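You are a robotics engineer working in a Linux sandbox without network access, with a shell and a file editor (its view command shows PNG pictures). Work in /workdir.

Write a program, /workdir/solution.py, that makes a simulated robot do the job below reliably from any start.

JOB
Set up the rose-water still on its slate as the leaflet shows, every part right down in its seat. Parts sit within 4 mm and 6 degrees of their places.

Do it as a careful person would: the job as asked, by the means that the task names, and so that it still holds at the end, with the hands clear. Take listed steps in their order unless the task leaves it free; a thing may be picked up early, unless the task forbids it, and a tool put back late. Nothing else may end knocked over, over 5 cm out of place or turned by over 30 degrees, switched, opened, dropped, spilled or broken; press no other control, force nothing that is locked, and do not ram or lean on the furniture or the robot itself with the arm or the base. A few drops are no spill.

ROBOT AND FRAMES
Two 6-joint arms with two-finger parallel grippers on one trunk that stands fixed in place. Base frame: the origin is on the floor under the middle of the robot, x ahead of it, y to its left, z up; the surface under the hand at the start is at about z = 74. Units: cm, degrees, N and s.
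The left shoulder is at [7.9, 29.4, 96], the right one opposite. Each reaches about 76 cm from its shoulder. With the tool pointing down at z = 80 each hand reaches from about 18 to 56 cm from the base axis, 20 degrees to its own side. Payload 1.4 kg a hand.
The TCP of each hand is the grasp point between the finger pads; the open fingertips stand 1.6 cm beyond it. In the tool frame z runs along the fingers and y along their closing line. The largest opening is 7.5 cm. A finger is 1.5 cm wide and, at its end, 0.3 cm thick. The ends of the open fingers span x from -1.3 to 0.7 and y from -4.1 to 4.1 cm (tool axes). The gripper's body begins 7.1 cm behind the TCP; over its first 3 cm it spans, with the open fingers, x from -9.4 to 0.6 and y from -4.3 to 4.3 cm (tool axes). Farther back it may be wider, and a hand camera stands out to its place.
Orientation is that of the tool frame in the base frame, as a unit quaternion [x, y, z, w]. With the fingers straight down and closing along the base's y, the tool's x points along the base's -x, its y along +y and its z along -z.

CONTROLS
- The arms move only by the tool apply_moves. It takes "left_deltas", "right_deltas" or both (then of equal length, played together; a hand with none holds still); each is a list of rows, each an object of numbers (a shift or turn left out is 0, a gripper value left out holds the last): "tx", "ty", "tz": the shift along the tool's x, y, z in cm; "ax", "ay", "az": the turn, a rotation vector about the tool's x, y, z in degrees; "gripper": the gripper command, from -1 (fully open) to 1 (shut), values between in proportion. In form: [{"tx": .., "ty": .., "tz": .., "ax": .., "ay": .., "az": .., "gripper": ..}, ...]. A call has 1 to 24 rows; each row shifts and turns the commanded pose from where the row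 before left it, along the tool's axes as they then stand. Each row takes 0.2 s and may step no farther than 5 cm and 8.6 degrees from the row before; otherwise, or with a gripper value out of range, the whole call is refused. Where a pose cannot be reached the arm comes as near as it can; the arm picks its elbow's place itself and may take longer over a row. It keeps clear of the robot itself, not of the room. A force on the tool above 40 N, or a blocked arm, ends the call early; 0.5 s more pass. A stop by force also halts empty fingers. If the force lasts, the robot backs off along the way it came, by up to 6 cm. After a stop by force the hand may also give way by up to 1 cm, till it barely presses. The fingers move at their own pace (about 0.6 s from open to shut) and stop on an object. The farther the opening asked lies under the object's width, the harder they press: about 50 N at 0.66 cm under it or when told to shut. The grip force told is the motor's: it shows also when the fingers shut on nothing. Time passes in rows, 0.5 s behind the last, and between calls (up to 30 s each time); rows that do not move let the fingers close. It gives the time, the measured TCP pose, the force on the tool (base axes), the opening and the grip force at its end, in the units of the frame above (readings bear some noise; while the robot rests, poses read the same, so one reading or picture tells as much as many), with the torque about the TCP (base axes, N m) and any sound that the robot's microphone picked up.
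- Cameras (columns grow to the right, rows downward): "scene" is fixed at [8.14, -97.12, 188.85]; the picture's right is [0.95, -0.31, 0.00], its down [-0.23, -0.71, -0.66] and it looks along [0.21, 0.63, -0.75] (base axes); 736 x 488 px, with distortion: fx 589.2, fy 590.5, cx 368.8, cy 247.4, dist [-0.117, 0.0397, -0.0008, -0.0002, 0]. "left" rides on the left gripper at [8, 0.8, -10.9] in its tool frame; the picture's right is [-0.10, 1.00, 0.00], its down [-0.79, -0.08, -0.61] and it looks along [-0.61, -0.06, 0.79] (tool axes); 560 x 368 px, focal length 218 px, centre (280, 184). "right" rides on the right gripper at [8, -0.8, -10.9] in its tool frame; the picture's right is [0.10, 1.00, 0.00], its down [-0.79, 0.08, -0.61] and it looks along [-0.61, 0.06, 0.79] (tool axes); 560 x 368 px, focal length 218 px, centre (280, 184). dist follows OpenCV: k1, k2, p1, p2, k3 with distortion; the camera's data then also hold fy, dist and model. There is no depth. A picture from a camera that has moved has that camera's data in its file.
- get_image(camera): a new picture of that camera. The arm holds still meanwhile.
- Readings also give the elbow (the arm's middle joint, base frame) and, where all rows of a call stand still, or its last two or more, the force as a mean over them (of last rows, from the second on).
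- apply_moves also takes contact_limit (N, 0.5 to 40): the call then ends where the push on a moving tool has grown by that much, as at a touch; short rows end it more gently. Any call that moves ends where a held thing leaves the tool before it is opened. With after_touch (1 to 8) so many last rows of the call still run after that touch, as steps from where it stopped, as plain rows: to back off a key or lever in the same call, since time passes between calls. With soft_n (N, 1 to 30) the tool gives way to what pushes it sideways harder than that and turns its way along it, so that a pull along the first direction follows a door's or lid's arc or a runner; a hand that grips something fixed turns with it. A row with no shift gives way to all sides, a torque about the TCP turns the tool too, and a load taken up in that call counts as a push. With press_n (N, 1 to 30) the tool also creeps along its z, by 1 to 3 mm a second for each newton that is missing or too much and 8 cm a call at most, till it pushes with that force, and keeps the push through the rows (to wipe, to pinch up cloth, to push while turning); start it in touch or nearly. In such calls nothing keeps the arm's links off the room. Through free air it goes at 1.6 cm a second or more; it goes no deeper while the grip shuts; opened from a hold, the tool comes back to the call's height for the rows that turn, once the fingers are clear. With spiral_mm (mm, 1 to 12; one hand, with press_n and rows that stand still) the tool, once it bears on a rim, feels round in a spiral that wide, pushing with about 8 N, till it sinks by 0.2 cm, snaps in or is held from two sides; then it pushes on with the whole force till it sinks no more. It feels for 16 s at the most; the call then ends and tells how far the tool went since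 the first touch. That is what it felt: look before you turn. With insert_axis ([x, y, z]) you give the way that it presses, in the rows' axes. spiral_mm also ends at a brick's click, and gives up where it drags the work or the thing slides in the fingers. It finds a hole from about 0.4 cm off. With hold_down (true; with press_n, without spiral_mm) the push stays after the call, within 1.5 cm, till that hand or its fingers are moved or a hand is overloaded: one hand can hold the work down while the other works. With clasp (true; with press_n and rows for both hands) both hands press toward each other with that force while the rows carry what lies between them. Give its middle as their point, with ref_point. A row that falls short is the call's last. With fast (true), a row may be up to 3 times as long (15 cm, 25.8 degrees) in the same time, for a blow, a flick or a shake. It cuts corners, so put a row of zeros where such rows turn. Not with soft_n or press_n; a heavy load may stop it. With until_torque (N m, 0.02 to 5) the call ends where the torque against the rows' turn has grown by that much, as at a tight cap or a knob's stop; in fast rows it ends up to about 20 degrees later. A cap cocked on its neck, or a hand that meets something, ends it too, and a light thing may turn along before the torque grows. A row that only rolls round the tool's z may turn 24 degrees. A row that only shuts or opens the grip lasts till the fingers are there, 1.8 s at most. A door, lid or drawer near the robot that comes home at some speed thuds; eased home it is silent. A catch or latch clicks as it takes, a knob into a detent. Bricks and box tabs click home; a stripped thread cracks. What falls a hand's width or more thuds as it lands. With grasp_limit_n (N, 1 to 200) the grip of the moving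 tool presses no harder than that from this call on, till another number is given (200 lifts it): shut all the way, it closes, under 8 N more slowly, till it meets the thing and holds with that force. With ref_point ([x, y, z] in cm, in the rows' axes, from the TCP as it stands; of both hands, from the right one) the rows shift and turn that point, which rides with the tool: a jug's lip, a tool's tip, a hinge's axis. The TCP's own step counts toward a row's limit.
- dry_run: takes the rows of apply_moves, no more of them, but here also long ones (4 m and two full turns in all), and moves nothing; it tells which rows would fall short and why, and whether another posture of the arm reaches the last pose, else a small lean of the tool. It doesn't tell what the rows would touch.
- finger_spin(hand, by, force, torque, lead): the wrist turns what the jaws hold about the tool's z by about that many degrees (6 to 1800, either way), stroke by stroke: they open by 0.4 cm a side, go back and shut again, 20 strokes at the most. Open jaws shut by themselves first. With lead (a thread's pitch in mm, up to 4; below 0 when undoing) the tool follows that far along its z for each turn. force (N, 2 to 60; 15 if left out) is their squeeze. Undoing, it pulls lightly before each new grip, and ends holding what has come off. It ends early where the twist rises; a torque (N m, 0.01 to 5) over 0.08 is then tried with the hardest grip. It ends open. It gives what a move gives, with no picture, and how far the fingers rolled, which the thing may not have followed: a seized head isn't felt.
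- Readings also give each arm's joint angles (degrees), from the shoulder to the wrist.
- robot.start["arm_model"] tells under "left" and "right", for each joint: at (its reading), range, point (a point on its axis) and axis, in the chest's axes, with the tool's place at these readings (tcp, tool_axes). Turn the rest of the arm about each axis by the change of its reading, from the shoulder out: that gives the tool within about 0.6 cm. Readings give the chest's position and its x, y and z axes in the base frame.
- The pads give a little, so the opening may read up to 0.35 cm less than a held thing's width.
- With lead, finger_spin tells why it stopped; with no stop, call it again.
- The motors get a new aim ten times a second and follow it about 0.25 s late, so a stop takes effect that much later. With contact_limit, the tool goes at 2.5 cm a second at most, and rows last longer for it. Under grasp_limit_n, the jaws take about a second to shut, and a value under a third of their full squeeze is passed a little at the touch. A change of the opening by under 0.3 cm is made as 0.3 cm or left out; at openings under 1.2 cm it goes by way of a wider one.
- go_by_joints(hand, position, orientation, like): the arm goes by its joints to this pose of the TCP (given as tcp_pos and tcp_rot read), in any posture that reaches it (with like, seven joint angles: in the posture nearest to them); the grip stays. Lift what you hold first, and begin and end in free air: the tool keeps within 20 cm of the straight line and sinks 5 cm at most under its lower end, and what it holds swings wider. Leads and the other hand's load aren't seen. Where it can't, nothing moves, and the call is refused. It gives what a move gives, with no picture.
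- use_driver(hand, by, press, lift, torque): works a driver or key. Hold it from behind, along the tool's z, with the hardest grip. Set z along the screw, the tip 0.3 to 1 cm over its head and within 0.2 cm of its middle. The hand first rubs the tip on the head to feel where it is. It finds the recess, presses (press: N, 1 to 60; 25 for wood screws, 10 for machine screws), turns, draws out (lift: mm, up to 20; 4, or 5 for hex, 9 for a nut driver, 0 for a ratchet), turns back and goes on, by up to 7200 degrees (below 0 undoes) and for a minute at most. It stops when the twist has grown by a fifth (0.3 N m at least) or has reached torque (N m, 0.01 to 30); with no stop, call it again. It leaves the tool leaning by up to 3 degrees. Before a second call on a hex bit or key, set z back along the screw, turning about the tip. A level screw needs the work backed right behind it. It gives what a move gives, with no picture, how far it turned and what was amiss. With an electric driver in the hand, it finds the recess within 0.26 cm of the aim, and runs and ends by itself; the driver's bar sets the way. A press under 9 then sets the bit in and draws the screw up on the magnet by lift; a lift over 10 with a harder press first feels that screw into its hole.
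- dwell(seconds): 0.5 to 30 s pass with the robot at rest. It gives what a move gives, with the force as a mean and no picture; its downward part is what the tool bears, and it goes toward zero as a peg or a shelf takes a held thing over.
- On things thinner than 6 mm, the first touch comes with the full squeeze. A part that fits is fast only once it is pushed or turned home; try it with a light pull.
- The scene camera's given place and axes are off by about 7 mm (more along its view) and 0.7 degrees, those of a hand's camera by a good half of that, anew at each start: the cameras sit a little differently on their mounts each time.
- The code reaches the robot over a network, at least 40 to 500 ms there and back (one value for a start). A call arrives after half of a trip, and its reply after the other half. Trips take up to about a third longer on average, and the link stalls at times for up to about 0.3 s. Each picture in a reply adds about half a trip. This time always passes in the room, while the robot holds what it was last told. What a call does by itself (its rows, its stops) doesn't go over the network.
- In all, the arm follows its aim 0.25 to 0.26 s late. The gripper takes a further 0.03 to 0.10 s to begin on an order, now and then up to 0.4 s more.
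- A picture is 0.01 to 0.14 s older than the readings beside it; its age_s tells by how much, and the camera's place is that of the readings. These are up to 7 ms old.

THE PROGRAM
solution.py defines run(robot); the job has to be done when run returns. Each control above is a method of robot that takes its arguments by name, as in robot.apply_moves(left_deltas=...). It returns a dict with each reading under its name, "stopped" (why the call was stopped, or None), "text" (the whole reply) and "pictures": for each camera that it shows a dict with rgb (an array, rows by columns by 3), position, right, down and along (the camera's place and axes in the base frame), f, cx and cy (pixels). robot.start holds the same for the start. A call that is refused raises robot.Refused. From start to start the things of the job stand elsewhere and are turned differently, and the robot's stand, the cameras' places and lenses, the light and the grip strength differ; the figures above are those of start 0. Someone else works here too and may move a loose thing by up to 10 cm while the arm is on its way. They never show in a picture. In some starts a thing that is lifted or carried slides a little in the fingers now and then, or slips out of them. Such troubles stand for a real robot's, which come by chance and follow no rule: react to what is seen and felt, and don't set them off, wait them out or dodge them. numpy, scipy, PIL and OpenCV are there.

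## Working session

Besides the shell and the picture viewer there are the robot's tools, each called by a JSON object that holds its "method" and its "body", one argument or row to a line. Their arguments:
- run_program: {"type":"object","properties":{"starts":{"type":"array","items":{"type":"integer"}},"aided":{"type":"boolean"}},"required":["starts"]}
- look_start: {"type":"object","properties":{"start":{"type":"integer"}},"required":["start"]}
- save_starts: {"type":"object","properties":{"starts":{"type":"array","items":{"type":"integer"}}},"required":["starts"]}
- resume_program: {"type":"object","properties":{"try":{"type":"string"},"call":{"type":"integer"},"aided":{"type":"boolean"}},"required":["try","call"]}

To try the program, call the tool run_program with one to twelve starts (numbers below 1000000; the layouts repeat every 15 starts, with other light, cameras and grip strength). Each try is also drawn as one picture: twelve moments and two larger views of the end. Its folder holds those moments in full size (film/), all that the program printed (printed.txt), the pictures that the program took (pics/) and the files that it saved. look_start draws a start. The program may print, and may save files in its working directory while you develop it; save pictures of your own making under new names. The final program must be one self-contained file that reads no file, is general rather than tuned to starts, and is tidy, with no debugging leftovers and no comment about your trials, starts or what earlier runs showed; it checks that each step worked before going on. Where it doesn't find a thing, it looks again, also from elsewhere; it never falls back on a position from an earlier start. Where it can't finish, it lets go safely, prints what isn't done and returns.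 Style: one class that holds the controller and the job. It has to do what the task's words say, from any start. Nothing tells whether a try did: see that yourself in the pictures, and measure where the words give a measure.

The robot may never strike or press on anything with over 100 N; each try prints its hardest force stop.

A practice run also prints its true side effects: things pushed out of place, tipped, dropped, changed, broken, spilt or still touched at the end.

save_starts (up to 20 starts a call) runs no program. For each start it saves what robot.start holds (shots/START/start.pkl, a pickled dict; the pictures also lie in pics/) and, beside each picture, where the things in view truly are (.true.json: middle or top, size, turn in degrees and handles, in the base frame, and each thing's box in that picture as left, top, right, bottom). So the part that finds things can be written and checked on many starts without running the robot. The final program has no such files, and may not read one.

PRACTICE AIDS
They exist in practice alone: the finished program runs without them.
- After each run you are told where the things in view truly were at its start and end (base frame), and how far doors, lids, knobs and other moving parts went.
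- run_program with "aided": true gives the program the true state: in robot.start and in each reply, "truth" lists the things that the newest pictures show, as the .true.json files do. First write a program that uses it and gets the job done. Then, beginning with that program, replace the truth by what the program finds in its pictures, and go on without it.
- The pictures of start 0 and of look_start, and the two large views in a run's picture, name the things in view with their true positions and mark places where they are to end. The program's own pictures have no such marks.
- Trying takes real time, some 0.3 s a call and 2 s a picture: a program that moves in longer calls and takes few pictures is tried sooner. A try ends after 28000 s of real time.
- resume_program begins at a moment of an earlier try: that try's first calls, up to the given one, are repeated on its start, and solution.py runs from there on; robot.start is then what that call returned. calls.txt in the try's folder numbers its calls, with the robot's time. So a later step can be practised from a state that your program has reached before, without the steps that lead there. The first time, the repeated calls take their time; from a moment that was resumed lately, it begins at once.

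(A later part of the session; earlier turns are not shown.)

```bash
cd /workdir && cat src/a_geo.py src/b_models.py
```

```text
"""Sets up the rose-water still on its slate in the order of the leaflet.

Every part has a small solid model. The hand cameras' pictures are matched against the models' edges, and one
Kalman filter keeps both the parts' poses and the arms' own errors. A planner picks grasps and paths that keep
clear of everything seen. Each part is lined up over its seat under both cameras, lowered, let go and checked.
Units are cm and degrees; twists hold cm and radians.
"""
from contextlib import suppress
from types import SimpleNamespace as Record

import cv2
import numpy as np
from scipy.linalg import block_diag
from scipy.ndimage import maximum_filter, maximum_filter1d
from scipy.sparse.csgraph import dijkstra
from scipy.spatial import ConvexHull, cKDTree
from scipy.spatial.transform import Rotation

X, Y, Z = np.eye(3)
inv, norm = np.linalg.inv, np.linalg.norm


# ---------------------------------------------------------------------------------------------------- poses

def unit(v):
    v = np.asarray(v, float)
    return v / np.maximum(norm(v, axis=-1, keepdims=True), 1e-12)


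def skew(v):
    return np.cross(np.eye(3), v)


def turn(axis, degrees):
    """The rotation about an axis, or one for each angle of an array."""
    K, a = skew(unit(axis)), np.radians(degrees)[..., None, None]
    return np.eye(3) + np.sin(a) * K + (1 - np.cos(a)) * (K @ K)


def pose(p=(0, 0, 0), R=np.eye(3)):
    p, R = np.asarray(p, float), np.asarray(R)
    T = np.zeros(np.broadcast_shapes(p.shape[:-1], R.shape[:-2]) + (4, 4))
    T[..., :3, :3], T[..., :3, 3], T[..., 3, 3] = R, p, 1
    return T


def spin(degrees):
    return pose(R=turn(Z, degrees))


def carry(T, points):
    return np.asarray(points, float) @ np.swapaxes(T[..., :3, :3], -1, -2) + T[..., None, :3, 3]


def twist(v, pivot=np.zeros(3)):
    R = Rotation.from_rotvec(v[..., 3:]).as_matrix()
    return pose(v[..., :3] + pivot - R @ pivot, R)


def untwist(T):
    return np.r_[T[:3, 3], Rotation.from_matrix(T[:3, :3]).as_rotvec()]


def adjoint(T):
    R = T[:3, :3]
    return np.block([[R, skew(T[:3, 3]) @ R], [np.zeros((3, 3)), R]])


def angle(a, b):
    return np.degrees(np.arccos(np.clip((unit(a) * unit(b)).sum(-1), -1, 1)))


def grid(*axes):
    return np.stack(np.meshgrid(*axes, indexing='ij'), -1).reshape(-1, len(axes))


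def ring(count):
    a = (np.arange(count) + 0.5) * 2 * np.pi / count
    return np.c_[np.cos(a), np.sin(a), np.zeros(count)]


def spread(points, spacing):
    """Indices of a subset of the points that lie about so far apart."""
    return np.unique(np.floor(points / spacing).astype(int), axis=0, return_index=True)[1]


# --------------------------------------------------------------------------------------------------- solids

def segment_distance(points, a, b):
    d = b - a
    length2 = (d * d).sum(1)
    along = points @ d.T - (a * d).sum(1)
    t = np.clip(along / length2, 0, 1)
    square = (points ** 2).sum(1)[:, None] - 2 * points @ a.T + (a * a).sum(1) - t * (2 * along - t * length2)
    return np.sqrt(np.maximum(square.min(1), 0))


def lathe(paint, profile, at=(0, 0, 0)):
    """A turned solid; the profile lists radius, height, radius, height ... with the outer side going up."""
    a = np.reshape(np.array(profile, float), (-1, 2))
    b, at = np.roll(a, -1, 0), np.array(at, float)
    real = (a[:, 0] > 0) | (b[:, 0] > 0)
    normal = unit((b - a)[:, ::-1] * [1, -1])
    sharp = (normal * np.roll(normal, 1, 0)).sum(1) < 0.85
    creases, hoops, skin = [], [], []
    for i in np.flatnonzero(real):
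        if sharp[i] and a[i, 0] > 0:
            c = ring(int(14 + 14 * a[i, 0]))
            creases.append(np.c_[at + c * a[i, 0] + Z * a[i, 1], np.cross(Z, c)])
        j = (i + 1) % len(a)
        first = normal[i] if sharp[i] else unit(normal[i] + normal[i - 1])
        last = normal[i] if sharp[j] else unit(normal[i] + normal[j])
        count = int(norm(b[i] - a[i]) / 0.25 + 0.7)
        for k in range(count):
            t = (k + 0.5) / count
            (r, z), n = a[i] + t * (b[i] - a[i]), unit(first + t * (last - first))
            if n[0] > 0.05:
                hoops.append(np.r_[at + Z * z, Z, r, n])
            if k % 2 == 0:
                c = ring(int(5 + 11 * r))
                skin.append(np.c_[at + c * r + Z * z, c * n[0] + Z * n[1]])
    step, low = 0.025, np.array([0, a[:, 1].min() - 1.5])
    size = ((a.max(0) + 1.5 - low) / step).astype(int)
    q = low + (grid(*map(np.arange, size)) + 0.5) * step
    slope = (b[:, 0] - a[:, 0]) / np.where(a[:, 1] == b[:, 1], 1, b[:, 1] - a[:, 1])
    crossed = ((a[:, 1] > q[:, 1:]) != (b[:, 1] > q[:, 1:])) & (q[:, :1] < a[:, 0] + (q[:, 1:] - a[:, 1]) * slope)
    table = (segment_distance(q, a[real], b[real]) * (1 - 2 * (crossed.sum(1) % 2))).reshape(size)

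    def distance(points):
        r, z = np.hypot(points[:, 0] - at[0], points[:, 1] - at[1]) / step, (points[:, 2] - at[2] - low[1]) / step
        i, j = np.minimum(r, size[0] - 1), np.clip(z, 0, size[1] - 1)
        near, beyond = table[i.astype(int), j.astype(int)], np.hypot(r - i, z - j) * step
        return np.where(beyond > 0, np.sqrt(near ** 2 + beyond * (beyond + 2.9)), near)

    return Record(paint=paint, creases=creases, hoops=hoops, skin=skin, distance=distance)


def tube(paint, radius, path):
    """A round bar along a path."""
    path = np.reshape(np.array(path, float), (-1, 3))
    run = np.r_[0, np.cumsum(norm(np.diff(path, axis=0), axis=1))]
    centres = np.array([np.interp(np.arange(0.15, run[-1], 0.35), run, c) for c in path.T]).T
    axes = unit(np.gradient(centres, axis=0))
    u = unit(np.cross(axes, [0.61, 0.53, 0.59]))
    normals = [(c * u + s * np.cross(axes, u))[::2] for c, s, _ in ring(6)]
    return Record(paint=paint, creases=[], hoops=[np.r_[c, a, radius, 1, 0] for c, a in zip(centres, axes)],
                  skin=[np.c_[centres[::2] + radius * n, n] for n in normals],
                  distance=lambda points: segment_distance(points, path[:-1], path[1:]) - radius)


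def block(paint, corners):
    """The convex solid round the corners."""
    corners = np.reshape(np.array(corners, float), (-1, 3))
    hull = ConvexHull(corners)
    planes = hull.equations
    creases, skin = [], []
    for i, face in enumerate(hull.simplices):
        for k, j in enumerate(hull.neighbors[i]):
            if j > i and planes[i, :3] @ planes[j, :3] < 0.9:
                a, b = corners[np.delete(face, k)]
                count = int(norm(b - a) ** 0.75 / 0.3) + 1
                t = (np.arange(count)[:, None] + 0.5) / count
                creases.append(np.c_[a + t * (b - a), np.tile(unit(b - a), (count, 1))])
        a, b, c = corners[face]
        count = int(norm(np.cross(b - a, c - a)) ** 0.9) + 1
        w = (np.arange(1, count + 1)[:, None] * [0.7549, 0.5698] + 0.5) % 1
        w = np.where(w.sum(1, keepdims=True) > 1, 1 - w, w)
        skin.append(np.c_[a + w @ [b - a, c - a], np.tile(planes[i, :3], (count, 1))])
    planes = np.unique(planes.round(6), axis=0)
    low, high = corners.min(0), corners.max(0)

    def distance(points):
        d = (points @ planes[:, :3].T + planes[:, 3]).max(1)
        return np.where(d > 0, np.maximum(d, norm(points - np.clip(points, low, high), axis=1)), d)

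    return Record(paint=paint, creases=creases, hoops=[], skin=skin, distance=distance)


def box(paint, *spans):
    return block(paint, grid(*spans))


def solid(*pieces):
    """Joins pieces into one body with its sharp edges, smooth hoops, surface points and distance function."""
    def distance(points):
        return np.min([p.distance(points) for p in pieces], axis=0)

    def gather(field, width):
        rows = [np.vstack(getattr(p, field) + [np.zeros((0, width))]) for p in pieces]
        return np.vstack(rows), np.repeat([p.paint for p in pieces], [len(r) for r in rows])

    creases, hoops, (skin, paint) = gather('creases', 6)[0], gather('hoops', 9)[0], gather('skin', 6)
    outer = distance(skin[:, :3] + 0.05 * skin[:, 3:]) > 0
    cloud = np.vstack([creases[:, :3], skin[outer, :3]])
    low, high = cloud.min(0), cloud.max(0)
    shells = [np.vstack(p.creases + p.skin)[:, :3] for p in pieces]
    return Record(creases=creases, hoops=hoops, skin=skin[outer], paint=paint[outer], distance=distance, cloud=cloud,
                  shells=[points[ConvexHull(points).vertices] for points in shells],
                  low=low, high=high, centre=(low + high) / 2, radius=norm(cloud - (low + high) / 2, axis=1).max())


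def outline(body, eye):
    """Points and tangents of the edges that a body could show to an eye given in the body's frame."""
    centre, axis, r, nr, nz = np.split(body.hoops, [3, 6, 7, 8], axis=1)
    height = ((eye - centre) * axis).sum(1, keepdims=True)
    out = eye - centre - height * axis
    cos = (r - nz * height / nr) / np.maximum(norm(out, axis=1, keepdims=True), 1e-6)
    rows = [body.creases]
    for side in (1, -1):
        radial = cos * unit(out) + side * np.sqrt(np.maximum(1 - cos ** 2, 0)) * np.cross(axis, unit(out))
        points = centre + r * radial
        rows.append(np.c_[points, unit(np.cross(nr * radial + nz * axis, points - eye))][abs(cos[:, 0]) < 1])
    return np.vstack(rows)


def blocked(body, eye, points, margin=0.0):
    """Whether the body, grown by the margin, stands between each point and the eye (all in the body's frame)."""
    far = norm(eye - points, axis=1)
    ray = (eye - points) / far[:, None] + 1e-9
    a, b = (body.low - margin - 0.1 - points) / ray, (body.high + margin + 0.1 - points) / ray
    t, end = np.maximum(np.minimum(a, b).max(1), 0.1), np.minimum(np.maximum(a, b).min(1), far)
    hit = np.zeros(len(points), bool)
    live = np.flatnonzero(t < end)
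    while len(live):
        d = body.distance(points[live] + t[live, None] * ray[live]) - margin
        hit[live] = d < -0.02
        t[live] += np.maximum(d, 0.08)
        live = live[~hit[live] & (t[live] < end[live])]
    return hit


# ------------------------------------------------------------------------------------------------ the things

TABLE = 74.0
SLATE, SOCKETS, STEPPED, DRILLED, LEAFLET = 'slate base', (90, 210, 330), 'stepped rest', 'drilled rest', 'leaflet'
BURNER, BOTTLE, WICK, CONE = 'spirit burner', 'receiving bottle', 'wick holder', 'steel drip cone'
STOVE, TRIPOD, BOILER, POT = 'black stove ring', 'black tripod', 'copper boiler', 'cooler pot'
SIEVE, COIL, COLUMN, HELMET = 'petal sieve', 'cooling coil', 'petal column', 'copper helmet'
PIPE, DIAL = 'vapour pipe', 'dial thermometer'


def make_leaflet():
    """The leaning card and the space behind it; only its face is matched with pictures."""
    wedge = solid(block('white', [(x, y, z) for x in (-21.05, 21.05) for y, z in ((0, 0), (13.9, 26.3), (19, 0))]))
    wedge.creases = wedge.creases[wedge.creases[:, 1] < 0.1 + wedge.creases[:, 2] * 13.9 / 26.3]
    wedge.skin = wedge.skin[wedge.skin[:, 4] < -0.5]
    return wedge


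def make_bodies():
    """The solid of each thing, standing upright on its origin."""
    turns = np.linspace(0, 4, 57)
    helix = np.c_[3.35 * np.cos(2 * np.pi * turns), 3.35 * np.sin(2 * np.pi * turns), 3.7 + 1.025 * turns]
    feet = [turn(Z, a) @ X * 4.7 for a in SOCKETS]
    return {
        SLATE: solid(
            box('slate', (-14.95, 14.95), (-7.45, 7.45), (0.4, 1.8)),
            *[lathe('brass', [r, 1.8, r + 0.3, 1.8, r + 0.3, 2.27, r, 2.27], x * X)
              for r, x in ((5.55, -7.5), (2.8, -7.5), (2.0, 8.5))],
            *[lathe('brass', [.42, 1.8, .8, 1.8, .8, 2.6, .66, 2.6, .42, 2.33], f + 8.5 * X) for f in feet]),
        LEAFLET: make_leaflet(),
        STOVE: solid(lathe('black', [5.15, 0, 5.38, 0, 5.38, 7.75, 5.5, 7.75, 5.5, 8, 5.15, 8])),
        TRIPOD: solid(
            lathe('black', [3.4, 10.8, 5.2, 10.8, 5.2, 11.3, 4.6, 11.3, 4.6, 11.8, 4.3, 11.8, 4.3, 11.3, 3.4, 11.3]),
            *[lathe('black', [0, 0, .32, 0, .32, 10.8, 0, 10.8], f) for f in feet]),
        BOILER: solid(
            lathe('copper', [0, 0, 4.95, 0, 4.95, .8, 5.8, .85, 5.95, 1.3, 6.05, 2.8, 5.85, 4.5, 5.5, 5.55, 5.1, 6,
                             4.4, 6.45, 2.95, 7.1, 2.95, 8.8, 2.7, 8.8, 2.7, 7, 2.25, 7, 2.25, 6.7, 0, 6.7]),
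            *[tube('brass', .22, [s * 5.6, -1.4, 4.75, s * 8.05, -1.4, 5.8, s * 8.05, 1.4, 5.8, s * 5.6, 1.4, 4.75])
              for s in (1, -1)]),
        POT: solid(lathe('copper', [.52, 0, 4.12, 0, 4.12, 7.4, 4.2, 7.4, 4.2, 7.6, 3.95, 7.6, 3.95, .3, 1.12, .3,
                                    1.12, 1.4, .72, 1.4, .52, 1.1])),
        DRILLED: solid(box('wood', (-12.25, 12.25), (-3.5, 3.5), (0, 3.4))),
        STEPPED: solid(box('wood', (-10.2, 10.2), (-2.4, 2.4), (0, 1.8)),
                       box('wood', (-10.2, -5.8), (-2.4, 2.4), (0, 6.8))),
        PIPE: solid(
            lathe('copper', [0, 5, .5, 5, .5, 6.2, .65, 6.2, .65, 10.1, .38, 10.1, .3, 9.9, .3, 8, 0, 8], -8 * X),
            lathe('brass', [0, 6.2, .95, 6.2, .95, 6.55, 0, 6.55], -8 * X),
            tube('copper', .57, [-7.4, 0, 7.66, -4, 0, 8, 6.6, 0, 5.4, 7.6, 0, 4.7, 8, 0, 3.55, 8, 0, 1.75]),
            lathe('brass', [0, 1.2, .95, 1.2, .95, 1.55, 0, 1.55], 8 * X),
            lathe('copper', [0, 0, .5, 0, .5, 1.2, 0, 1.2], 8 * X)),
        HELMET: solid(lathe('copper', [0, 0, 2.6, 0, 2.6, .8, 3.05, .8, 3.05, 1, 2.85, 1, 3.4, 1.8, 3.6, 2.3, 3.6, 2.75,
                                       3.4, 3.3, 2.85, 4.1, 2, 4.7, .95, 5.2, .95, 6.8, .77, 6.8, .62, 6.6, .62, 5.2,
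                                       0, 5.2])),
        COLUMN: solid(lathe('copper', [2.35, 0, 2.6, 0, 2.6, .8, 3.05, .8, 3.05, 1, 2.87, 1, 2.87, 5.6, 2.97, 5.6,
                                       2.97, 5.8, 2.68, 5.8, 2.68, 1, 2.35, 1])),
        COIL: solid(
            lathe('copper', [0, 0, .43, 0, .43, 2.6, 0, 2.6]),
            lathe('brass', [0, 2.6, 1, 2.6, 1, 3.2, 0, 3.2]),
            tube('copper', .35, np.vstack([[0.6, 0, 3.05], helix, [0.6, 0, 8.95]])),
            lathe('brass', [0, 8.9, .65, 8.9, .95, 9.4, .95, 11.8, .78, 11.8, .63, 11.6, .63, 10, 0, 10])),
        BURNER: solid(lathe('brass', [0, 0, 2.7, 0, 2.7, 2.1, 2.55, 2.3, 1.2, 2.6, 1.2, 3.2, .9, 3.2, .78, 3.05,
                                      .78, 2, 0, 2])),
        SIEVE: solid(lathe('copper', [0, 0, 2.6, 0, 2.6, .25, 0, .25]),
                     lathe('brass', [0, .25, .35, .25, .35, 1.55, .6, 1.55, .6, 2.7, .52, 2.8, 0, 2.8])),
        BOTTLE: solid(lathe('glass', [0, 0, 1.88, 0, 1.88, 4.25, .92, 5.4, .92, 6.6, .65, 6.6, .65, 4.5, 0, 4.5])),
        DIAL: solid(lathe('steel', [0, 0, .2, .2, .2, 1.5, .5, 1.5, .5, 2.1, 1.75, 2.1, 1.75, 3.05, 0, 3.05]),
                    lathe('white', [0, 3, 1.62, 3, 1.62, 3.1, 0, 3.1])),
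        CONE: solid(lathe('steel', [0, 0, .45, 0, .45, 1.8, 1, 1.8, 1, 2, 2, 3, 2, 3.8, 1.88, 3.8, 1.88, 3.1,
                                    .27, 1.9, 0, 1.9])),
        WICK: solid(lathe('brass', [0, 0, .65, 0, .65, 1, 1.1, 1, 1.1, 1.85, .4, 1.85, .4, 2.3, 0, 2.3]),
                    lathe('white', [0, 2.3, .33, 2.3, .33, 2.9, 0, 2.9])),
    }


def make_finger(side):
    """One finger in the tool's frame, with its pad at y = 0."""
    cuts = [[(x, side * y, z) for x in across for y in through] for z, across, through in (
        (1.58, (0, .6), (-.08, .21)), (1, (-.67, .68), (-.06, .28)), (-1.3, (-2.92, .68), (.05, .71)),
        (-6.1, (-7.1, .72), (.34, 2.65)))]
    finger = solid(*[block('black', a + b) for a, b in zip(cuts, cuts[1:])])
    finger.creases = finger.creases[(abs(finger.creases[:, 5]) > 0.1) | (finger.creases[:, 2] > 1.5)]
    return finger
```

```bash
cd /workdir && cat src/c_arm.py src/d_image.py src/e_grips.py
```

```text
# --------------------------------------------------------------------------------------------------- the arms

UPPER_ARM, FOREARM, FOREARM_BEND, WRIST = 26.4, 25.224, 13.76, 7.4
HAND = np.array([4.41, 0, 16.63])
DOWN = np.diag([-1.0, 1, -1])
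LOWEST, HIGHEST = np.array([-85, -60, 21, -85, 18, -114]), np.array([85, 112, 168, 85, 162, 114])
STIFFNESS = np.radians([80, 80, 80, 10, 10, 10])
FINGER_BALLS, HAND_BALLS, ARM_BALLS = 54, 75, 84
ARMS_APART = np.array([0, 0, 0, 4.5, 0])  # the robot won't bring its arms closer together than this
DRAG, DRAG_SPREAD = np.array([[0.25, 0.9, 0.5, 0.5, 0.3, 0.35], [0.08, 0.2, 0.3, 0.3, 0.1, 0.1]])


def forward(arm, q):
    """The tool's pose at joint angles q, and a point on each joint's axis and its direction."""
    q = np.moveaxis(np.asarray(q, float), -1, 0)
    plane = turn(Z, -arm.side * q[0])
    lower = plane @ turn(Y, q[1] + q[2] + q[3] - 180)
    R = lower @ turn(X, arm.side * (q[4] - 90)) @ turn(Z, arm.side * q[5]) @ DOWN
    shoulder = arm.root + 2 * plane[..., 0]
    elbow = shoulder + UPPER_ARM * (plane @ turn(Y, q[1]))[..., 2]
    wrist = elbow + FOREARM * (plane @ turn(Y, q[1] + q[2] - FOREARM_BEND))[..., 2]
    hand = wrist - WRIST * lower[..., 2]
    points = [arm.root + 0 * hand, shoulder, elbow, wrist, hand, hand]
    axes = [-arm.side * plane[..., 2], *[plane[..., 1]] * 3, arm.side * lower[..., 0], -arm.side * R[..., 2]]
    return pose(hand + R @ HAND, R), np.stack(points, -2), np.stack(axes, -2)


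def backward(arm, T):
    """The joint angles for tool poses; nan where they are out of reach."""
    R = T[..., :3, :3]
    hand = T[..., :3, 3] - R @ HAND - arm.root
    heading = np.degrees(np.arctan2(hand[..., 1], hand[..., 0]))
    M = turn(Z, -heading) @ R @ DOWN
    pitch = np.arctan2(M[..., 0, 2], M[..., 2, 2]) + np.pi
    out = np.hypot(hand[..., 0], hand[..., 1]) - 2 - WRIST * np.sin(pitch)
    up = hand[..., 2] - WRIST * np.cos(pitch)
    cos = (out ** 2 + up ** 2 - UPPER_ARM ** 2 - FOREARM ** 2) / (2 * UPPER_ARM * FOREARM)
    bend = np.arccos(np.where(abs(cos) <= 1, cos, np.nan))
    lean = np.degrees(np.arctan2(out, up) - np.arctan2(FOREARM * np.sin(bend), UPPER_ARM + FOREARM * cos))
    elbow = np.degrees(bend) + FOREARM_BEND
    return np.stack([-arm.side * heading, lean, elbow, np.degrees(pitch) - lean - elbow,
                     90 - arm.side * np.degrees(np.arcsin(np.clip(M[..., 1, 2], -1, 1))),
                     arm.side * np.degrees(np.arctan2(M[..., 1, 0], M[..., 1, 1]))], -1)


def burden(arm, q):
    """Roughly the torque of the arm's own weight on each joint, in N m."""
    T, points, axes = forward(arm, q)
    masses = [(points[..., j:j + 2, :].mean(-2), kg, j) for j, kg in ((1, 1.4), (2, 0.9), (3, 0.45))]
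    masses.append((points[..., 4, :] + 6 * T[..., :3, 2], 1.0, 4))
    return sum((axes * np.cross(at[..., None, :] - points, -0.0981 * kg * Z)).sum(-1) * (np.arange(6) <= last)
               for at, kg, last in masses)


def tool_turn(heading, pitch, roll=0.0):
    """The tool leaning by pitch from straight down toward a heading, with its camera below."""
    return turn(Z, heading) @ turn(Y, -np.asarray(pitch)) @ DOWN @ turn(Z, roll)


def strain(q):
    """How awkward postures are; inf at the joints' ends."""
    spare = np.minimum(q - LOWEST, HIGHEST - q)
    cost = (np.maximum(1 - spare / 14, 0) ** 2).sum(-1) + ((q[..., 4] - 90) / 90) ** 2 + (q[..., 5] / 150) ** 2
    return np.where((spare > 0).all(-1), cost, np.inf)


def hand_balls(side, width):
    """Balls that fill a hand, in the tool's frame: x, y, z, radius and the gap each should keep."""
    balls = []
    for z in (1.47, 0.8, 0.1, -0.7, -1.5, -2.4, -3.5, -4.8, -6.2):
        r, front, back, gap = (np.interp(-z, [-1.6, 1.5, 6.3], v) for v in
                               ([.13, .38, 1.3], [.62, .7, .7], [-.2, -2.9, -7.1], [.3, .5, 1]))
        balls += [(x, s * (width / 2 + r), z, r, gap) for x in np.linspace(back + r, front - r, 3) for s in (1, -1)]
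    balls += [(x, y, -8.5, 1.7, 1.2) for x in (-1, -3.3, -5.6, -7.9) for y in (-3.2, 0, 3.2)]
    balls += [(x, 0.1 * side * x, -13 + 0.15 * x, 0.8, 1.2) for x in (0, 1.5, 3, 4.5, 6, 7.5)]
    return np.array(balls + [(8.6, 0.85 * side, -11.7, 1.45, 1), (-4.4, 0, -12.5, 3.4, 1.5), (-4.4, 0, -16.6, 4.3, 2)])


def link_balls(joints):
    """Balls along the forearm and the upper arm, given the points on the joints' axes."""
    shares = np.array([(0, 0, 1 - t, t) for t in np.linspace(1, 0, 6)] + [(0, t, 1 - t, 0) for t in (.25, .5, .75)])
    centres = shares @ joints[..., :4, :]
    return np.concatenate([centres, np.broadcast_to([4.4, 2], centres.shape[:-1] + (2,))], -1)


# ------------------------------------------------------------------------------------------------- pictures

def project(view, points):
    return points[..., :2] / np.maximum(points[..., 2:], 1e-3) * view.f + view.middle


def in_frame(view, points):
    pixels = project(view, points)
    return (points[..., 2] > 3) & (pixels > 3).all(-1) & (pixels < view.size - 4).all(-1)


def lookup(image, pixels, *layer):
    """The values at the nearest pixels of an image, or of the given layers of a stack."""
    column, row = (np.clip(pixels[..., i] + 0.5, 0, image.shape[-1 - i] - 1).astype(int) for i in (0, 1))
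    return image[(*layer, row, column)]


def sample(image, pixels):
    flat = pixels.reshape(-1, 2).astype(np.float32)
    padded = np.resize(flat, (len(flat) // 4096 + 1, 4096, 2))
    values = cv2.remap(image, padded, None, cv2.INTER_CUBIC, borderMode=cv2.BORDER_REPLICATE)
    return values.reshape(-1, 3)[:len(flat)].reshape(pixels.shape[:-1] + (3,))


def tones(rgb):
    """Brightness and two colour differences, scaled so that their edges compare."""
    r, g, b = np.moveaxis(cv2.GaussianBlur(rgb.astype(np.float32), (0, 0), 0.5), 2, 0)
    return np.dstack([0.3 * r + 0.55 * g + 0.15 * b, 1.2 * (r - g), 0.9 * (g - b)])


def edge_normals(view, T, edges):
    """Where a body's edge points fall in the picture, and the normals there; T is its pose from the camera."""
    pixels = project(view, carry(T, edges[:, :3]))
    return pixels, unit(project(view, carry(T, edges[:, :3] + 0.01 * edges[:, 3:])) - pixels)[:, ::-1] * [1, -1]


def edge_peaks(image, pixels, normals, reach=4):
    """For each pixel the offsets along its normal at which the picture has an edge, and their weights."""
    t = np.arange(-reach - 1, reach + 1.1, 0.5)
    tangents = normals[:, ::-1] * [1, -1]
    lines = pixels[:, None] + t[:, None] * normals[:, None]
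    left, mid, right = (sample(image, lines + s * tangents[:, None]) for s in (-0.8, 0, 0.8))
    profile = (left + mid + right) / 3
    slope = norm(profile[:, 2:] - profile[:, :-2], axis=2)
    across = 1.6 * norm(right - left, axis=2)[:, 2:-2]
    before, here, after = slope[:, :-2], slope[:, 1:-1], slope[:, 2:]
    floor = 2.5 + 0.04 * np.maximum(profile[:, 2:-2, 0], 0)
    peak = (here > before) & (here >= after) & (here > 0.4 * maximum_filter1d(here, 11, axis=1))
    weight = peak * here ** 2 / (here ** 2 + floor ** 2 + across ** 2) * np.sqrt(here / (here + 4 * floor))
    offset = t[2:-2] + 0.25 * np.clip((after - before) / np.maximum(2 * here - before - after, 1e-6), -1, 1)
    best = np.argsort(-weight, axis=1)[:, :4]
    return np.take_along_axis(offset, best, 1), np.take_along_axis(weight, best, 1)


def edge_maps(view, blur):
    """How clearly each pixel lies on an edge of each of eight directions."""
    if not view.maps:
        gx, gy = cv2.Sobel(view.tones, -1, 1, 0) / 8, cv2.Sobel(view.tones, -1, 0, 1) / 8
        xx, xy, yy = (gx * gx).sum(2), (gx * gy).sum(2), (gy * gy).sum(2)
        floor = (3 + 0.05 * view.tones[..., 0]) ** 2
        along = [xx * np.cos(a) ** 2 + xy * np.sin(2 * a) + yy * np.sin(a) ** 2 for a in np.arange(8) * np.pi / 8]
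        view.maps[0] = np.array([a / (a + floor + 6 * (xx + yy - a)) for a in along], np.float16)
    if blur not in view.maps:
        side = 2 * int(4 * blur + 3) + 1
        view.maps[blur] = np.array([cv2.GaussianBlur(m, (0, 0), blur) - cv2.blur(m, (side, side))
                                    for m in view.maps[0].astype(np.float32)], np.float16)
    return view.maps[blur]


def crowding(pixels):
    """Weights that make each stretch of edge count alike, however many points fall on it."""
    return 1 / cKDTree(pixels).query_ball_point(pixels, 2.5, return_length=True)


def pixel_slopes(view, T, points, normals):
    """How far each edge point moves along its normal for each twist of its body."""
    seen = carry(T, points)
    pull = np.c_[normals, -(normals * seen[:, :2]).sum(1) / seen[:, 2]] * view.f / seen[:, 2:] @ T[:3, :3]
    return np.c_[pull, np.cross(points, pull)]


def trace(view, T, edges):
    """The picture's edges near those of a body at the pose T from the camera."""
    pixels, normals = edge_normals(view, T, edges)
    offsets, weights = edge_peaks(view.tones, pixels, normals)
    return Record(points=edges[:, :3], pixels=pixels, normals=normals, offsets=offsets, weights=weights,
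                  share=crowding(pixels))


def edge_errors(view, T, near, blur):
    """For the traced points of a body at T: how far the picture bears each out, its error and its slopes."""
    shift = ((project(view, carry(T, near.points)) - near.pixels) * near.normals).sum(1)
    weights = near.weights * np.exp(-0.5 * ((near.offsets - shift[:, None]) / blur) ** 2)
    total = weights.sum(1)
    error = (weights * near.offsets).sum(1) / np.maximum(total, 1e-9) - shift
    return near.share * total / (total + 0.15), error, pixel_slopes(view, T, near.points, near.normals)


def scan_edges(sights, covariance, rng, tries):
    """The twist, within a covariance, that roughly lays a body's edges best on those of some pictures."""
    probes = []
    for view, T, edges in sights:
        pixels, normals = edge_normals(view, T, edges)
        weights = crowding(pixels)
        some = rng.random(len(edges)) < weights * 420 / len(sights) / weights.sum()
        heading = np.round(np.arctan2(normals[some, 1], normals[some, 0]) * 8 / np.pi).astype(int) % 8
        probes.append((view, T, edges[some, :3], heading))
    root = np.linalg.cholesky(covariance)
    best, draws = np.zeros((1, 6)), rng.normal(size=(tries, 6))
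    for blur in (3.5, 3.5, 2, 2, 2, 1, 1, 1):
        draws = np.vstack([best, draws])
        moves = twist(draws @ root.T)
        score = np.hstack([lookup(edge_maps(view, blur), project(view, carry(T @ moves, points)), heading)
                           for view, T, points, heading in probes]).mean(1, dtype=np.float32)
        best = draws[np.argsort(0.002 / blur * (draws ** 2).sum(1) - score)[:30]]
        scatter = np.linalg.cholesky(np.cov(best.T) + 1e-4 * np.eye(6))
        draws = best[rng.integers(len(best), size=tries // 3)] + 0.6 * rng.normal(size=(tries // 3, 6)) @ scatter.T
    return root @ best[:4].mean(0)


def match_edges(sights, covariance, rng, tries=2500):
    """The likeliest twist of a body for some pictures: the best fit close by, or a clearly better one farther off.

    Each sight is a view, the body's pose from its camera, and the edge points that show there.
    """
    covariance, fits = covariance + 1e-9 * np.eye(6), []
    for move in (np.zeros(6), scan_edges(sights, covariance, rng, tries)):
        traces = [trace(view, T @ twist(move), edges) for view, T, edges in sights]
        for blur in (1.5, 1.5, 1.2, 1, 0.8, 0.7):
            weight, error, J = map(np.concatenate, zip(*[edge_errors(view, T @ twist(move), near, blur)
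                                                         for (view, T, _), near in zip(sights, traces)]))
            move = np.linalg.solve(inv(covariance) + J.T * weight @ J, J.T * weight @ (error + J @ move))
        fits.append((weight.sum() - move @ np.linalg.solve(covariance, move), move))
    return max(fits, key=lambda fit: fit[0])[1]


# Each paint's range of brightness, redness and blueness, as logarithms against the table's colour.
PAINTS = {'slate': (-1.3, -.55, -.18, 0, .15, .42), 'brass': (-1.3, .1, 0, .36, -1.3, -.25),
          'black': (-2.6, -1, -.12, .12, -.2, .35), 'copper': (-2, -.2, .3, 1.4, -.9, .05),
          'wood': (-1.3, -.4, .1, .27, -.3, .02), 'steel': (-1.1, .25, -.15, -.02, .12, .4),
          'glass': (-.55, -.05, -.22, -.07, .17, .35), 'white': (-.1, .4, -.15, -.05, .22, .42),
          'table': (-.45, .2, -.04, .05, -.1, .1)}
CELL, FIELD_CORNER, FIELD_SIZE = 0.5, np.array([22.0, -80]), (148, 320)
CELLS = np.c_[FIELD_CORNER + CELL * grid(*map(np.arange, FIELD_SIZE)), np.full(np.prod(FIELD_SIZE), TABLE)]


def tint(rgb, table):
    r, g, b = np.moveaxis(np.log((cv2.GaussianBlur(rgb.astype(np.float32), (0, 0), 0.6) + 8) / (table + 8)), 2, 0)
    return np.dstack([g, r - g, b - g]).astype(np.float32)


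def paint_share(view, paint):
    """How well each pixel fits a paint."""
    low, high = np.array(PAINTS[paint], np.float32).reshape(3, 2).T
    off = (view.tint - np.clip(view.tint, low, high)) / np.float32([0.15, 0.04, 0.07])
    return np.exp(-0.5 * (off ** 2).sum(-1))


def paint_volume(views, paints, levels):
    """For cells over the table, by level, how far the views agree that something with these paints is there."""
    total = np.zeros((levels, *FIELD_SIZE, 2), np.float32)
    for view in views:
        share = np.max([paint_share(view, paint) for paint in paints], axis=0)
        layer = np.dstack([view.open * (share - 0.3), view.open])
        seen = carry(inv(view.T), CELLS)
        weight = ((seen[:, 2] > 3) * 45 / np.maximum(norm(seen, axis=1), 30)).reshape(*FIELD_SIZE, 1).astype(np.float32)
        camera = np.array([[view.f, 0, view.middle[0]], [0, view.f, view.middle[1]], Z]) @ inv(view.T)[:3]
        for k in range(levels):
            plane = [[0, CELL, FIELD_CORNER[0]], [CELL, 0, FIELD_CORNER[1]], [0, 0, TABLE + k * CELL], Z]
            total[k] += weight * cv2.warpPerspective(layer, camera @ plane, FIELD_SIZE[::-1],
                                                     flags=cv2.INTER_LINEAR | cv2.WARP_INVERSE_MAP)
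    return total[..., 0] / (total[..., 1] + 0.4)


def table_top(views):
    """How far each cell lies inside the rim of the table that the views show."""
    bare = cv2.erode(np.uint8(paint_volume(views, ['table'], 1)[0] > 0.2), np.ones((3, 3)))
    labels = cv2.connectedComponents(bare)[1]
    largest = np.argwhere(labels == np.bincount(labels.ravel())[1:].argmax() + 1)[:, ::-1]
    top = cv2.fillConvexPoly(np.zeros(FIELD_SIZE, np.uint8), cv2.convexHull(largest.astype(np.int32)), 1)
    return cv2.distanceTransform(np.pad(top, 1), cv2.DIST_L2, 5)[1:-1, 1:-1].ravel() * CELL


def paint_fit(volume, body, T):
    """For each cell, how well the body at the pose T over that cell fills a volume and leaves its surround free."""
    skin = body.skin[carry(T, body.skin[:, :3])[:, 2] < (len(volume) - 1) * CELL]
    skin = skin[(np.arange(60) * 0.618 % 1 * len(skin)).astype(int)]
    inside, halo, foot = (carry(T, skin[:, :3] + out * skin[:, 3:]) for out in (-0.1, 1.2, 2.5))
    halo = np.vstack([halo, foot * [1, 1, 0]])
    halo = halo[(body.distance(carry(inv(T), halo)) > 0.9) & (halo[:, 2] > -0.5)]
    fit, padded = 0, np.pad(volume, ((0, 0), (50, 50), (50, 50)))
    for points, weight in ((inside, 1), (halo, -0.75)):
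        for i, j, k in np.round(points / CELL).astype(int) + [50, 50, 0]:
            level = padded[np.clip(k, 0, len(volume) - 1)]
            fit = fit + level[i:i + FIELD_SIZE[0], j:j + FIELD_SIZE[1]] * np.float32(weight / len(points))
    return fit


# --------------------------------------------------------------------------------------------- seats and grips

def step(part, base, x, z, clear, *mouths, turns=0):
    """A part sits at x, z on its base, comes down from clear above that, and enters a mouth at each further height.

    A part that isn't free to face any way has so many turns that are alike.
    """
    return Record(part=part, base=base, seat=pose([x, 0, z]), clear=clear, mouths=mouths, turns=turns)


STEPS = {s.part: s for s in (
    step(BURNER, SLATE, -7.5, 1.8, 3, 0.5), step(BOTTLE, SLATE, 8.5, 1.8, 3.5, 0.5),
    step(WICK, BURNER, 0, 2.2, 3.5, 1.0), step(CONE, BOTTLE, 0, 4.8, 4.3, 1.8),
    step(STOVE, SLATE, -7.5, 1.8, 7.5, 0.5), step(TRIPOD, SLATE, 8.5, 1.8, 11, 0.8, turns=3),
    step(BOILER, STOVE, 0, 7.0, 3.5, 1.0, turns=2), step(POT, TRIPOD, 0, 11.2, 3, 0.55),
    step(SIEVE, BOILER, 0, 7.0, 4.3, 1.8), step(COIL, POT, 0, -1.2, 11, 5.5, 2.4),
    step(COLUMN, BOILER, 0, 8.0, 4, 0.8), step(HELMET, COLUMN, 0, 5.0, 3.3, 0.8),
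    step(PIPE, HELMET, 8, 0.6, 3.5, 1.2, turns=1), step(DIAL, PIPE, -8, 8.6, 3.7, 1.5))}
PECKS = np.vstack([np.zeros((3, 3)), 0.16 * ring(5)[[0, 2, 4, 1, 3]]])

# For things that aren't round: the turn after which they look alike, and the turns that colours can't tell apart.
UNROUND = {SLATE: (360, [0, 180]), LEAFLET: (360, [0]), STEPPED: (360, [0, 180]), DRILLED: (180, [0]), PIPE: (360, [0]),
           BOILER: (180, np.arange(0, 180, 15)), TRIPOD: (120, np.arange(0, 120, 10)), COIL: (90, np.arange(0, 360, 45))}
ROUNDS = [(LEAFLET, STOVE, TRIPOD), (DRILLED, STEPPED, BOILER, POT), (PIPE, HELMET, COLUMN, COIL, BURNER, BOTTLE),
          (SIEVE, CONE, DIAL, WICK)]
# Where a hand goes to look over the table: heading, distance, height, pitch and the heading that it looks toward.
SURVEY = [(22, 28, 102, 12), (30, 39, 97, 28, -38), (2, 42, 100, 18), (-22, 36, 98, 26, 35), (-28, 38, 102, 24),
          (-45, 30, 102, 12), (-5, 25, 101, 5)]
STANDS = [(PIPE, STEPPED, pose(0.6 * Z)), (WICK, DRILLED, pose([9.75, 0, 2.4])), (WICK, DRILLED, pose([-9.75, 0, 2.4]))]

# Where a part can be held: a frame whose z runs along what is pinched, how far aside the pads meet, their gap.
HOLDS = {
    BURNER: [(pose(1.55 * Z), 0, 5.4)], BOTTLE: [(pose(3.2 * Z), 0, 3.76), (pose(6.05 * Z), 0, 1.84)],
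    WICK: [(pose(z * Z), 0, 2.2) for z in (1.6, 1.85)], CONE: [(pose(3.4 * Z), 0, 4)],
    STOVE: [(pose(7 * Z), side * 5.3, 0.3) for side in (1, -1)],
    TRIPOD: [(pose(11.1 * Z), side * 4.3, 1.8) for side in (1, -1)],
    BOILER: [(pose(8.2 * Z), 0, 5.9)], POT: [(pose(6.6 * Z), side * 4.05, 0.22) for side in (1, -1)],
    SIEVE: [(pose(2.25 * Z), 0, 1.2)], COIL: [(pose(10.8 * Z), 0, 1.9), (pose(1.3 * Z), 0, 0.86)],
    COLUMN: [(pose(z * Z), 0, gap) for z, gap in ((3.5, 5.74), (5, 5.74), (5.6, 5.94))],
    HELMET: [(pose(6.1 * Z), 0, 1.9)],
    PIPE: [(pose([-8, 0, 9.3]), 0, 1.3), (pose([8, 0, 2.7]), 0, 1.14), (pose([0, 0, 7.02], turn(Y, 103.8)), 0, 1.14)],
    DIAL: [(pose(2.6 * Z), 0, 3.5)]}
SQUEEZE = {BOTTLE: 18, CONE: 18, DIAL: 18, WICK: 20, SIEVE: 25}
WEIGHTS = {STOVE: 1.9, TRIPOD: 1.1, BOILER: 1.7, POT: 0.9, COIL: 0.8, COLUMN: 0.5, HELMET: 0.6, BURNER: 0.5}
TIPPY = (COIL, CONE, DIAL)
SPINS, APPROACH, LIFT = 36, 5.5, 4
ALL_ROUND = spin(np.arange(SPINS)[:, None] * 360 / SPINS)


def make_grips(name):
    """The hand's poses in a part's frame, by spin and kind, with each kind's gap between the pads and its cost."""
    pitches = np.arange(-172, 181, 8) if name in (PIPE, COIL) else np.arange(-110, 111, 5)
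    depths = [(0, 0, 0), (0, 0.6, 0.2), (0.25, 1.1, 0.7)] + [(0.3, 1.35, 2)] * (name == COLUMN)
    kinds = [(frame, pose(aside * Y, tool_turn(0, pitch)) @ pose([-x, 0, -z]), gap, cost)
             for frame, aside, gap in HOLDS[name] for pitch in pitches for x, z, cost in depths]
    frames, local, gaps, costs = map(np.array, zip(*kinds))
    return Record(name=name, T=frames @ ALL_ROUND @ local, gap=gaps, cost=costs)


def opening(gap, spare=3.0):
    return np.minimum(gap + spare, 7.5)


def resting_poses(name, body):
    """The poses in which a part lies still on a flat top at z = 0, the upright one first."""
    if name == PIPE:
        return [pose(0.8 * Z, turn(X, side)) for side in (90, -90)]
    r, z = np.hypot(*body.cloud[:, :2].T), body.cloud[:, 2]
    outlines = np.r_[np.c_[r, z], np.c_[-r, z]].round(2)
    hull, weight = ConvexHull(outlines), np.array([0, body.skin[:, 2].mean()])
    poses = {0: np.eye(4)}
    for (a, b), (nr, nz, offset) in zip(outlines[hull.simplices], hull.equations):
        if nr > -0.01 and (weight - a) @ (b - a) > 0 and (weight - b) @ (a - b) > 0 and norm(b - a) > 1:
            tilt = np.degrees(np.arctan2(abs(nr), -nz))
            poses.setdefault(round(tilt / 6), pose(-offset * Z, turn(Y, tilt)))
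    return list(poses.values())


def box_distance(points, low, high):
    return norm(points - np.clip(points, low, high), axis=-1)


def ball_distance(points, balls):
    square = (points ** 2).sum(1)[:, None] - 2 * points @ balls[:, :3].T + (balls[:, :3] ** 2).sum(1)
    return (np.sqrt(np.maximum(square, 0)) - balls[:, 3]).min(1)
```

```bash
cd /workdir && cat src/f_class.py src/g_see.py
```

```text
# ---------------------------------------------------------------------------------------------------- the job

def sigmas(shift, degrees):
    """The covariance of a twist with these spreads, given for all three axes or for each."""
    return np.diag(np.r_[np.broadcast_to(shift, 3), np.radians(np.broadcast_to(degrees, 3))] ** 2)


ARM_ERRORS = [np.diag(np.radians([0.8, 0.8, 0.8, 3.5, 3.5, 2.5]) ** 2),
              np.diag(np.radians([0.05, 0.06, 0.1, 0.5, 0.7, 0.3]) ** 2),
              sigmas(0.9, 0.9), sigmas(0.07, 0.22), sigmas(0.35, 0.45)]
WANDER = slice(18, 24)


class Setback(Exception):
    """A step didn't go as planned."""


class StillBuilder:
    """Sees, plans and moves for the whole job."""

    def __init__(self, robot):
        self.robot = robot
        self.rng = np.random.default_rng(1)
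        self.fingers = {side: make_finger(side) for side in (1, -1)}
        self.palm = solid(box('black', (-9.6, 1), (-6.4, 6.4), (-11, -6)))
        self.things = {name: Record(name=name, body=body, T=None, holder=None, misses=0, at=slice(60 + 6 * i, 66 + 6 * i))
                       for i, (name, body) in enumerate(make_bodies().items())}
        for name in STEPS:
            self.things[name].grips = make_grips(name)
        self.arms = [Record(name=name, side=side, root=np.array([6, 30 * side, 96.0]), at=slice(at, at + 30),
                            held=None, table=[], seen_at=np.eye(4), lag=np.c_[np.zeros(6), DRAG],
                            lag_doubt=np.array([np.diag([1, s ** 2]) for s in DRAG_SPREAD]))
                     for name, side, at in (('left', 1, 0), ('right', -1, 30))]
        self.x = np.zeros(60 + 6 * len(self.things))
        self.P = block_diag(*ARM_ERRORS * 2, np.zeros((len(self.x) - 60,) * 2))
        self.seated, self.inland, self.lost = [], None, {}
        self.read(robot.start)
        for arm in self.arms:
            arm.aim = arm.q
            arm.mount = inv(forward(arm, arm.q)[0]) @ self.camera_reading(robot.start['pictures'][arm.name])

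    # ------------------------------------------------------------------------------------------ what is known
    # The state holds five sixes for each arm (joint offsets, joint give under load, the base's place, a slowly
    # wandering rest and the camera's mount) and a twist for each thing, which rides with the hand that holds it.

    def read(self, reply):
        for arm in self.arms:
            turned = Rotation.from_quat(reply[arm.name + '_tcp_rot']).as_matrix()
            arm.q = backward(arm, pose(reply[arm.name + '_tcp_pos'], turned))
            if np.isnan(arm.q).any():
                arm.q = np.delete(np.array(reply[arm.name + '_joint angles'], float), 2)
            arm.width = reply[arm.name + '_grip_width']
        return reply

    @staticmethod
    def camera_reading(picture):
        axes = np.array([picture['right'], picture['down'], picture['along']], float).T
        return pose(picture['position'], Rotation.from_matrix(axes).as_matrix())

    def other(self, arm):
        return self.arms[arm is self.arms[0]]

    def posture(self, arm, q):
        """The hand's true pose at joint readings q, and the true points and axes of the joints."""
        offsets, give, base, wander, _ = self.x[arm.at].reshape(5, 6)
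        T, points, axes = forward(arm, q + np.degrees(offsets + give * burden(arm, q)))
        base = twist(base, arm.root)
        return base @ T @ twist(wander), carry(base, points), axes

    def hand(self, arm):
        return self.posture(arm, arm.q)[0]

    def joints_for(self, arm, T):
        """The joint readings at which the hand truly has the poses T."""
        offsets, give, base, wander, _ = self.x[arm.at].reshape(5, 6)
        q = backward(arm, inv(twist(base, arm.root)) @ T @ inv(twist(wander)))
        q = np.where(q[..., 2:3] > FOREARM_BEND + 7, q, np.nan) - np.degrees(offsets)
        return q - np.degrees(give * burden(arm, q))

    def hand_link(self, arm, q):
        """The hand's pose, and its twist in the base frame for each change of the state."""
        T, points, axes = self.posture(arm, q)
        joints = np.c_[np.cross(points, axes), axes].T
        A = np.zeros((6, len(self.x)))
        A[:, arm.at][:, :24] = np.hstack([joints, joints * burden(arm, q), adjoint(pose(arm.root)), adjoint(T)])
        return T, A

    def linked(self, parent, T, at):
        """The pose and twists of something that sits at T on a parent, with its own twist in the state."""
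        T, A = parent[0] @ T @ twist(self.x[at]), parent[1].copy()
        A[:, at] = adjoint(T)
        return T, A

    def parent_link(self, arm):
        return self.hand_link(arm, arm.q) if arm else (np.eye(4), np.zeros((6, len(self.x))))

    def place(self, thing):
        return self.hand(thing.holder) @ thing.T if thing.holder else thing.T

    def settle_state(self):
        for thing in self.things.values():
            if thing.T is not None:
                thing.T = thing.T @ twist(self.x[thing.at])
            self.x[thing.at] = 0

    def put(self, thing, T, covariance):
        """Starts a thing's estimate afresh."""
        thing.T, thing.misses = T, 0
        self.P[thing.at], self.P[:, thing.at] = 0, 0
        self.loosen(thing, covariance)

    def loosen(self, thing, covariance):
        self.P[thing.at, thing.at] += covariance

    def hand_over(self, thing, arm):
        """From now on the thing rides with that arm's hand, or with none."""
        T, A = self.linked(self.parent_link(thing.holder), thing.T, thing.at)
        parent = self.parent_link(arm)
        F = np.eye(len(self.x))
        F[thing.at] = adjoint(inv(T)) @ (A - parent[1])
        self.P = F @ self.P @ F.T
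        (arm or thing.holder).held = thing if arm else None
        (arm or thing.holder).lag_doubt[:, 0, 0] += 0.1
        thing.T, thing.holder = inv(parent[0]) @ T, arm

    def learn(self, A, error, noise):
        """Takes in a measurement that is off by the error and changes by A with the state."""
        gain = self.P @ A.T @ inv(A @ self.P @ A.T + noise)
        self.x += gain @ error
        self.P = self.P - gain @ A @ self.P

    # ------------------------------------------------------------------------------------------------- seeing

    def shoot(self, arm):
        """A new view from a hand's camera."""
        picture = self.robot.get_image(camera=arm.name)['pictures'][arm.name]
        q = backward(arm, self.camera_reading(picture) @ inv(arm.mount))
        arm.q = arm.q if np.isnan(q).any() else q
        rgb = np.asarray(picture['rgb'])
        return Record(arm=arm, q={a.name: a.q for a in self.arms}, width={a.name: a.width for a in self.arms},
                      f=picture['f'], middle=np.array([picture['cx'], picture['cy']]) - 0.5, rgb=rgb,
                      size=np.array(rgb.shape[1::-1]), tones=tones(rgb), maps={}, support={})

    def stage(self, view):
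        """All that the view's camera may see: the pose of each from the camera, and its twists for the state."""
        hands = {arm.name: self.hand_link(arm, view.q[arm.name]) for arm in self.arms}
        view.T, A_camera = self.linked(hands[view.arm.name], view.arm.mount, slice(view.arm.at.stop - 6, view.arm.at.stop))
        links = {}
        for name, (T, A) in hands.items():
            for side, body in self.fingers.items():
                links[name, side] = body, T @ pose(Y * side * view.width[name] / 2), A
            links[name, 0] = self.palm, T, A
        for name, thing in self.things.items():
            if thing.T is not None:
                parent = hands[thing.holder.name] if thing.holder else self.parent_link(None)
                links[name] = thing.body, *self.linked(parent, thing.T, thing.at)
        return {key: Record(key=key, body=body, T=inv(view.T) @ T, A=adjoint(inv(T)) @ (A - A_camera))
                for key, (body, T, A) in links.items()}

    def hidden(self, view, items, points):
        """Which points, given from the camera, are out of the picture or behind something."""
        out = ~in_frame(view, points)
        other = self.other(view.arm)
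        balls = self.balls(other, view.q[other.name], view.width[other.name])[FINGER_BALLS:]
        centres, far = carry(inv(view.T), balls[:, :3]), norm(points, axis=1, keepdims=True)
        along = np.clip(points @ centres.T / far, 0, far)
        out |= ((centres ** 2).sum(1) - 2 * along * (points @ centres.T / far) + along ** 2 < balls[:, 3] ** 2).any(1)
        for item in items.values():
            centre = carry(item.T, [item.body.centre])[0]
            along = np.clip(points @ centre / far[:, 0], 0, far[:, 0])
            live = np.flatnonzero(~out & (norm(points * along[:, None] / far - centre, axis=1) < item.body.radius + 0.2))
            if len(live):
                back = inv(item.T)
                out[live] = blocked(item.body, back[:3, 3], carry(back, points[live]))
        return out

    def show_edges(self, view, items, only=None):
        """Gives each item the edge points that it shows in the view; returns the items that show enough."""
        drawn = []
        for item in items.values():
            centre = carry(item.T, [item.body.centre])[0]
            aside = angle(centre, Z) - np.degrees(np.arcsin(min(item.body.radius / norm(centre), 1)))
            if aside < 57 and (item.key == only if only else item.body is not self.palm and item.key != LEAFLET):
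                edges = outline(item.body, inv(item.T)[:3, 3])
                item.edges = edges[np.arange(len(edges)) * 0.618 % 1 < 32 / norm(centre)]
                drawn.append(item)
        if not drawn:
            return []
        out = self.hidden(view, items, np.vstack([carry(item.T, item.edges[:, :3]) for item in drawn]))
        for item, gone in zip(drawn, np.split(out, np.cumsum([len(item.edges) for item in drawn]))):
            item.edges = item.edges[~gone]
        return [item for item in drawn if len(item.edges) >= 12]

    def line_up(self, view):
        """Moves the state roughly onto the picture wherever it is too unsure for matching edge by edge."""
        kept = self.P
        shown = self.show_edges(view, self.stage(view))
        groups = {}
        for item in shown:
            thing = self.things.get(item.key)
            loose = thing and (thing.holder or thing.name in view.doubted)
            groups.setdefault(item.key if loose else item.key[0] if thing is None else 'table', []).append(item)
        for key in sorted(groups, key=lambda key: (key != view.arm.name, key != 'table')):
            now = self.stage(view)
            lead = now[max(groups[key], key=lambda item: len(item.edges)).key]
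            offsets = [inv(lead.T) @ now[item.key].T for item in groups[key]]
            edges = np.vstack([np.c_[carry(T, item.edges[:, :3]), item.edges[:, 3:] @ T[:3, :3].T]
                               for T, item in zip(offsets, groups[key])])
            covariance = lead.A @ self.P @ lead.A.T
            J = pixel_slopes(view, lead.T, edges[:, :3], edge_normals(view, lead.T, edges)[1])
            if ((J @ covariance) * J).sum(1).mean() > 1 and len(edges) >= 30:
                found = match_edges([(view, lead.T, edges)], covariance * 1.5, self.rng)
                self.learn(lead.A, found, sigmas(0.01, 0.03))
        self.P = kept

    def absorb(self, view, doubted=()):
        """Updates the state from a view's edges, and notes how well each thing in it is borne out."""
        for arm in self.arms:
            T = forward(arm, view.q[arm.name])[0]
            travel = untwist(inv(arm.seen_at) @ T)
            memory = np.exp(-norm(travel[:3]) / 25 - norm(travel[3:]))
            at = np.arange(len(self.x))[arm.at][WANDER]
            self.x[at] *= memory
            self.P[at] *= memory
            self.P[:, at] *= memory
            self.P[np.ix_(at, at)] += (1 - memory ** 2) * ARM_ERRORS[3]
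            arm.seen_at = T
        prior, view.doubted = self.x.copy(), doubted
        self.line_up(view)
        shown = self.show_edges(view, self.stage(view))
        for item in shown:
            item.near, item.slack = trace(view, item.T, item.edges), np.zeros(6)
        for blur in (1.5, 1.5, 1.2, 1, 0.8, 0.8, 0.7, 0.7):
            now, info, pull = self.stage(view), np.zeros_like(self.P), np.zeros_like(self.x)
            for item in shown:
                item.T, item.A = now[item.key].T, now[item.key].A
                self.weigh_edges(view, item, blur)
                info += item.A.T @ item.info @ item.A
                pull += item.A.T @ item.pull
            P = np.linalg.solve(np.eye(len(self.x)) + self.P @ info, self.P)
            step = prior + P @ (pull + info @ (self.x - prior)) - self.x
            self.x = self.x + step
            for item in shown:
                item.slack = item.play @ (item.pull - item.info @ item.A @ step)
        self.P = (P + P.T) / 2
        self.settle_state()
        view.support = {item.key: Record(share=item.support, length=item.near.share.sum()) for item in shown}
        return view

    @staticmethod
    def weigh_edges(view, item, blur):
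        """What an item's edges say about its pose from the camera, allowing for faults of its model."""
        T = item.T @ twist(item.slack)
        weight, error, J = edge_errors(view, T, item.near, blur)
        item.support = weight.sum() / item.near.share.sum()
        weight *= 0.6 * np.clip((item.support - 0.3) / 0.15, 0, 1)
        info = J.T @ (J * weight[:, None])
        middle = item.edges[:, :3].mean(0)
        ray, size = inv(T)[:3, 3] - middle, 0.5 + norm(item.edges[:, :3].std(0))
        play = sigmas(0.015 + 0.0012 * norm(ray), 2 / size)
        play[:3, :3] += np.outer(ray, ray) * ((0.025 + 0.0008 * norm(ray)) / size) ** 2
        item.play = adjoint(pose(middle)) @ play @ adjoint(pose(middle)).T
        soften = inv(np.eye(6) + info @ item.play)
        item.info, item.pull = soften @ info, soften @ (J.T @ (weight * error) + info @ item.slack)

    def look(self, arm, *doubted):
        """Takes in a new view, and counts for each thing how often in a row it hasn't been where it should be."""
        view = self.absorb(self.shoot(arm), [thing.name for thing in doubted])
        for name, support in view.support.items():
            if name in self.things and support.length > 20 and not 0.33 < support.share < 0.45:
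                self.things[name].misses = self.things[name].misses + 1 if support.share < 0.4 else 0
        return view
```

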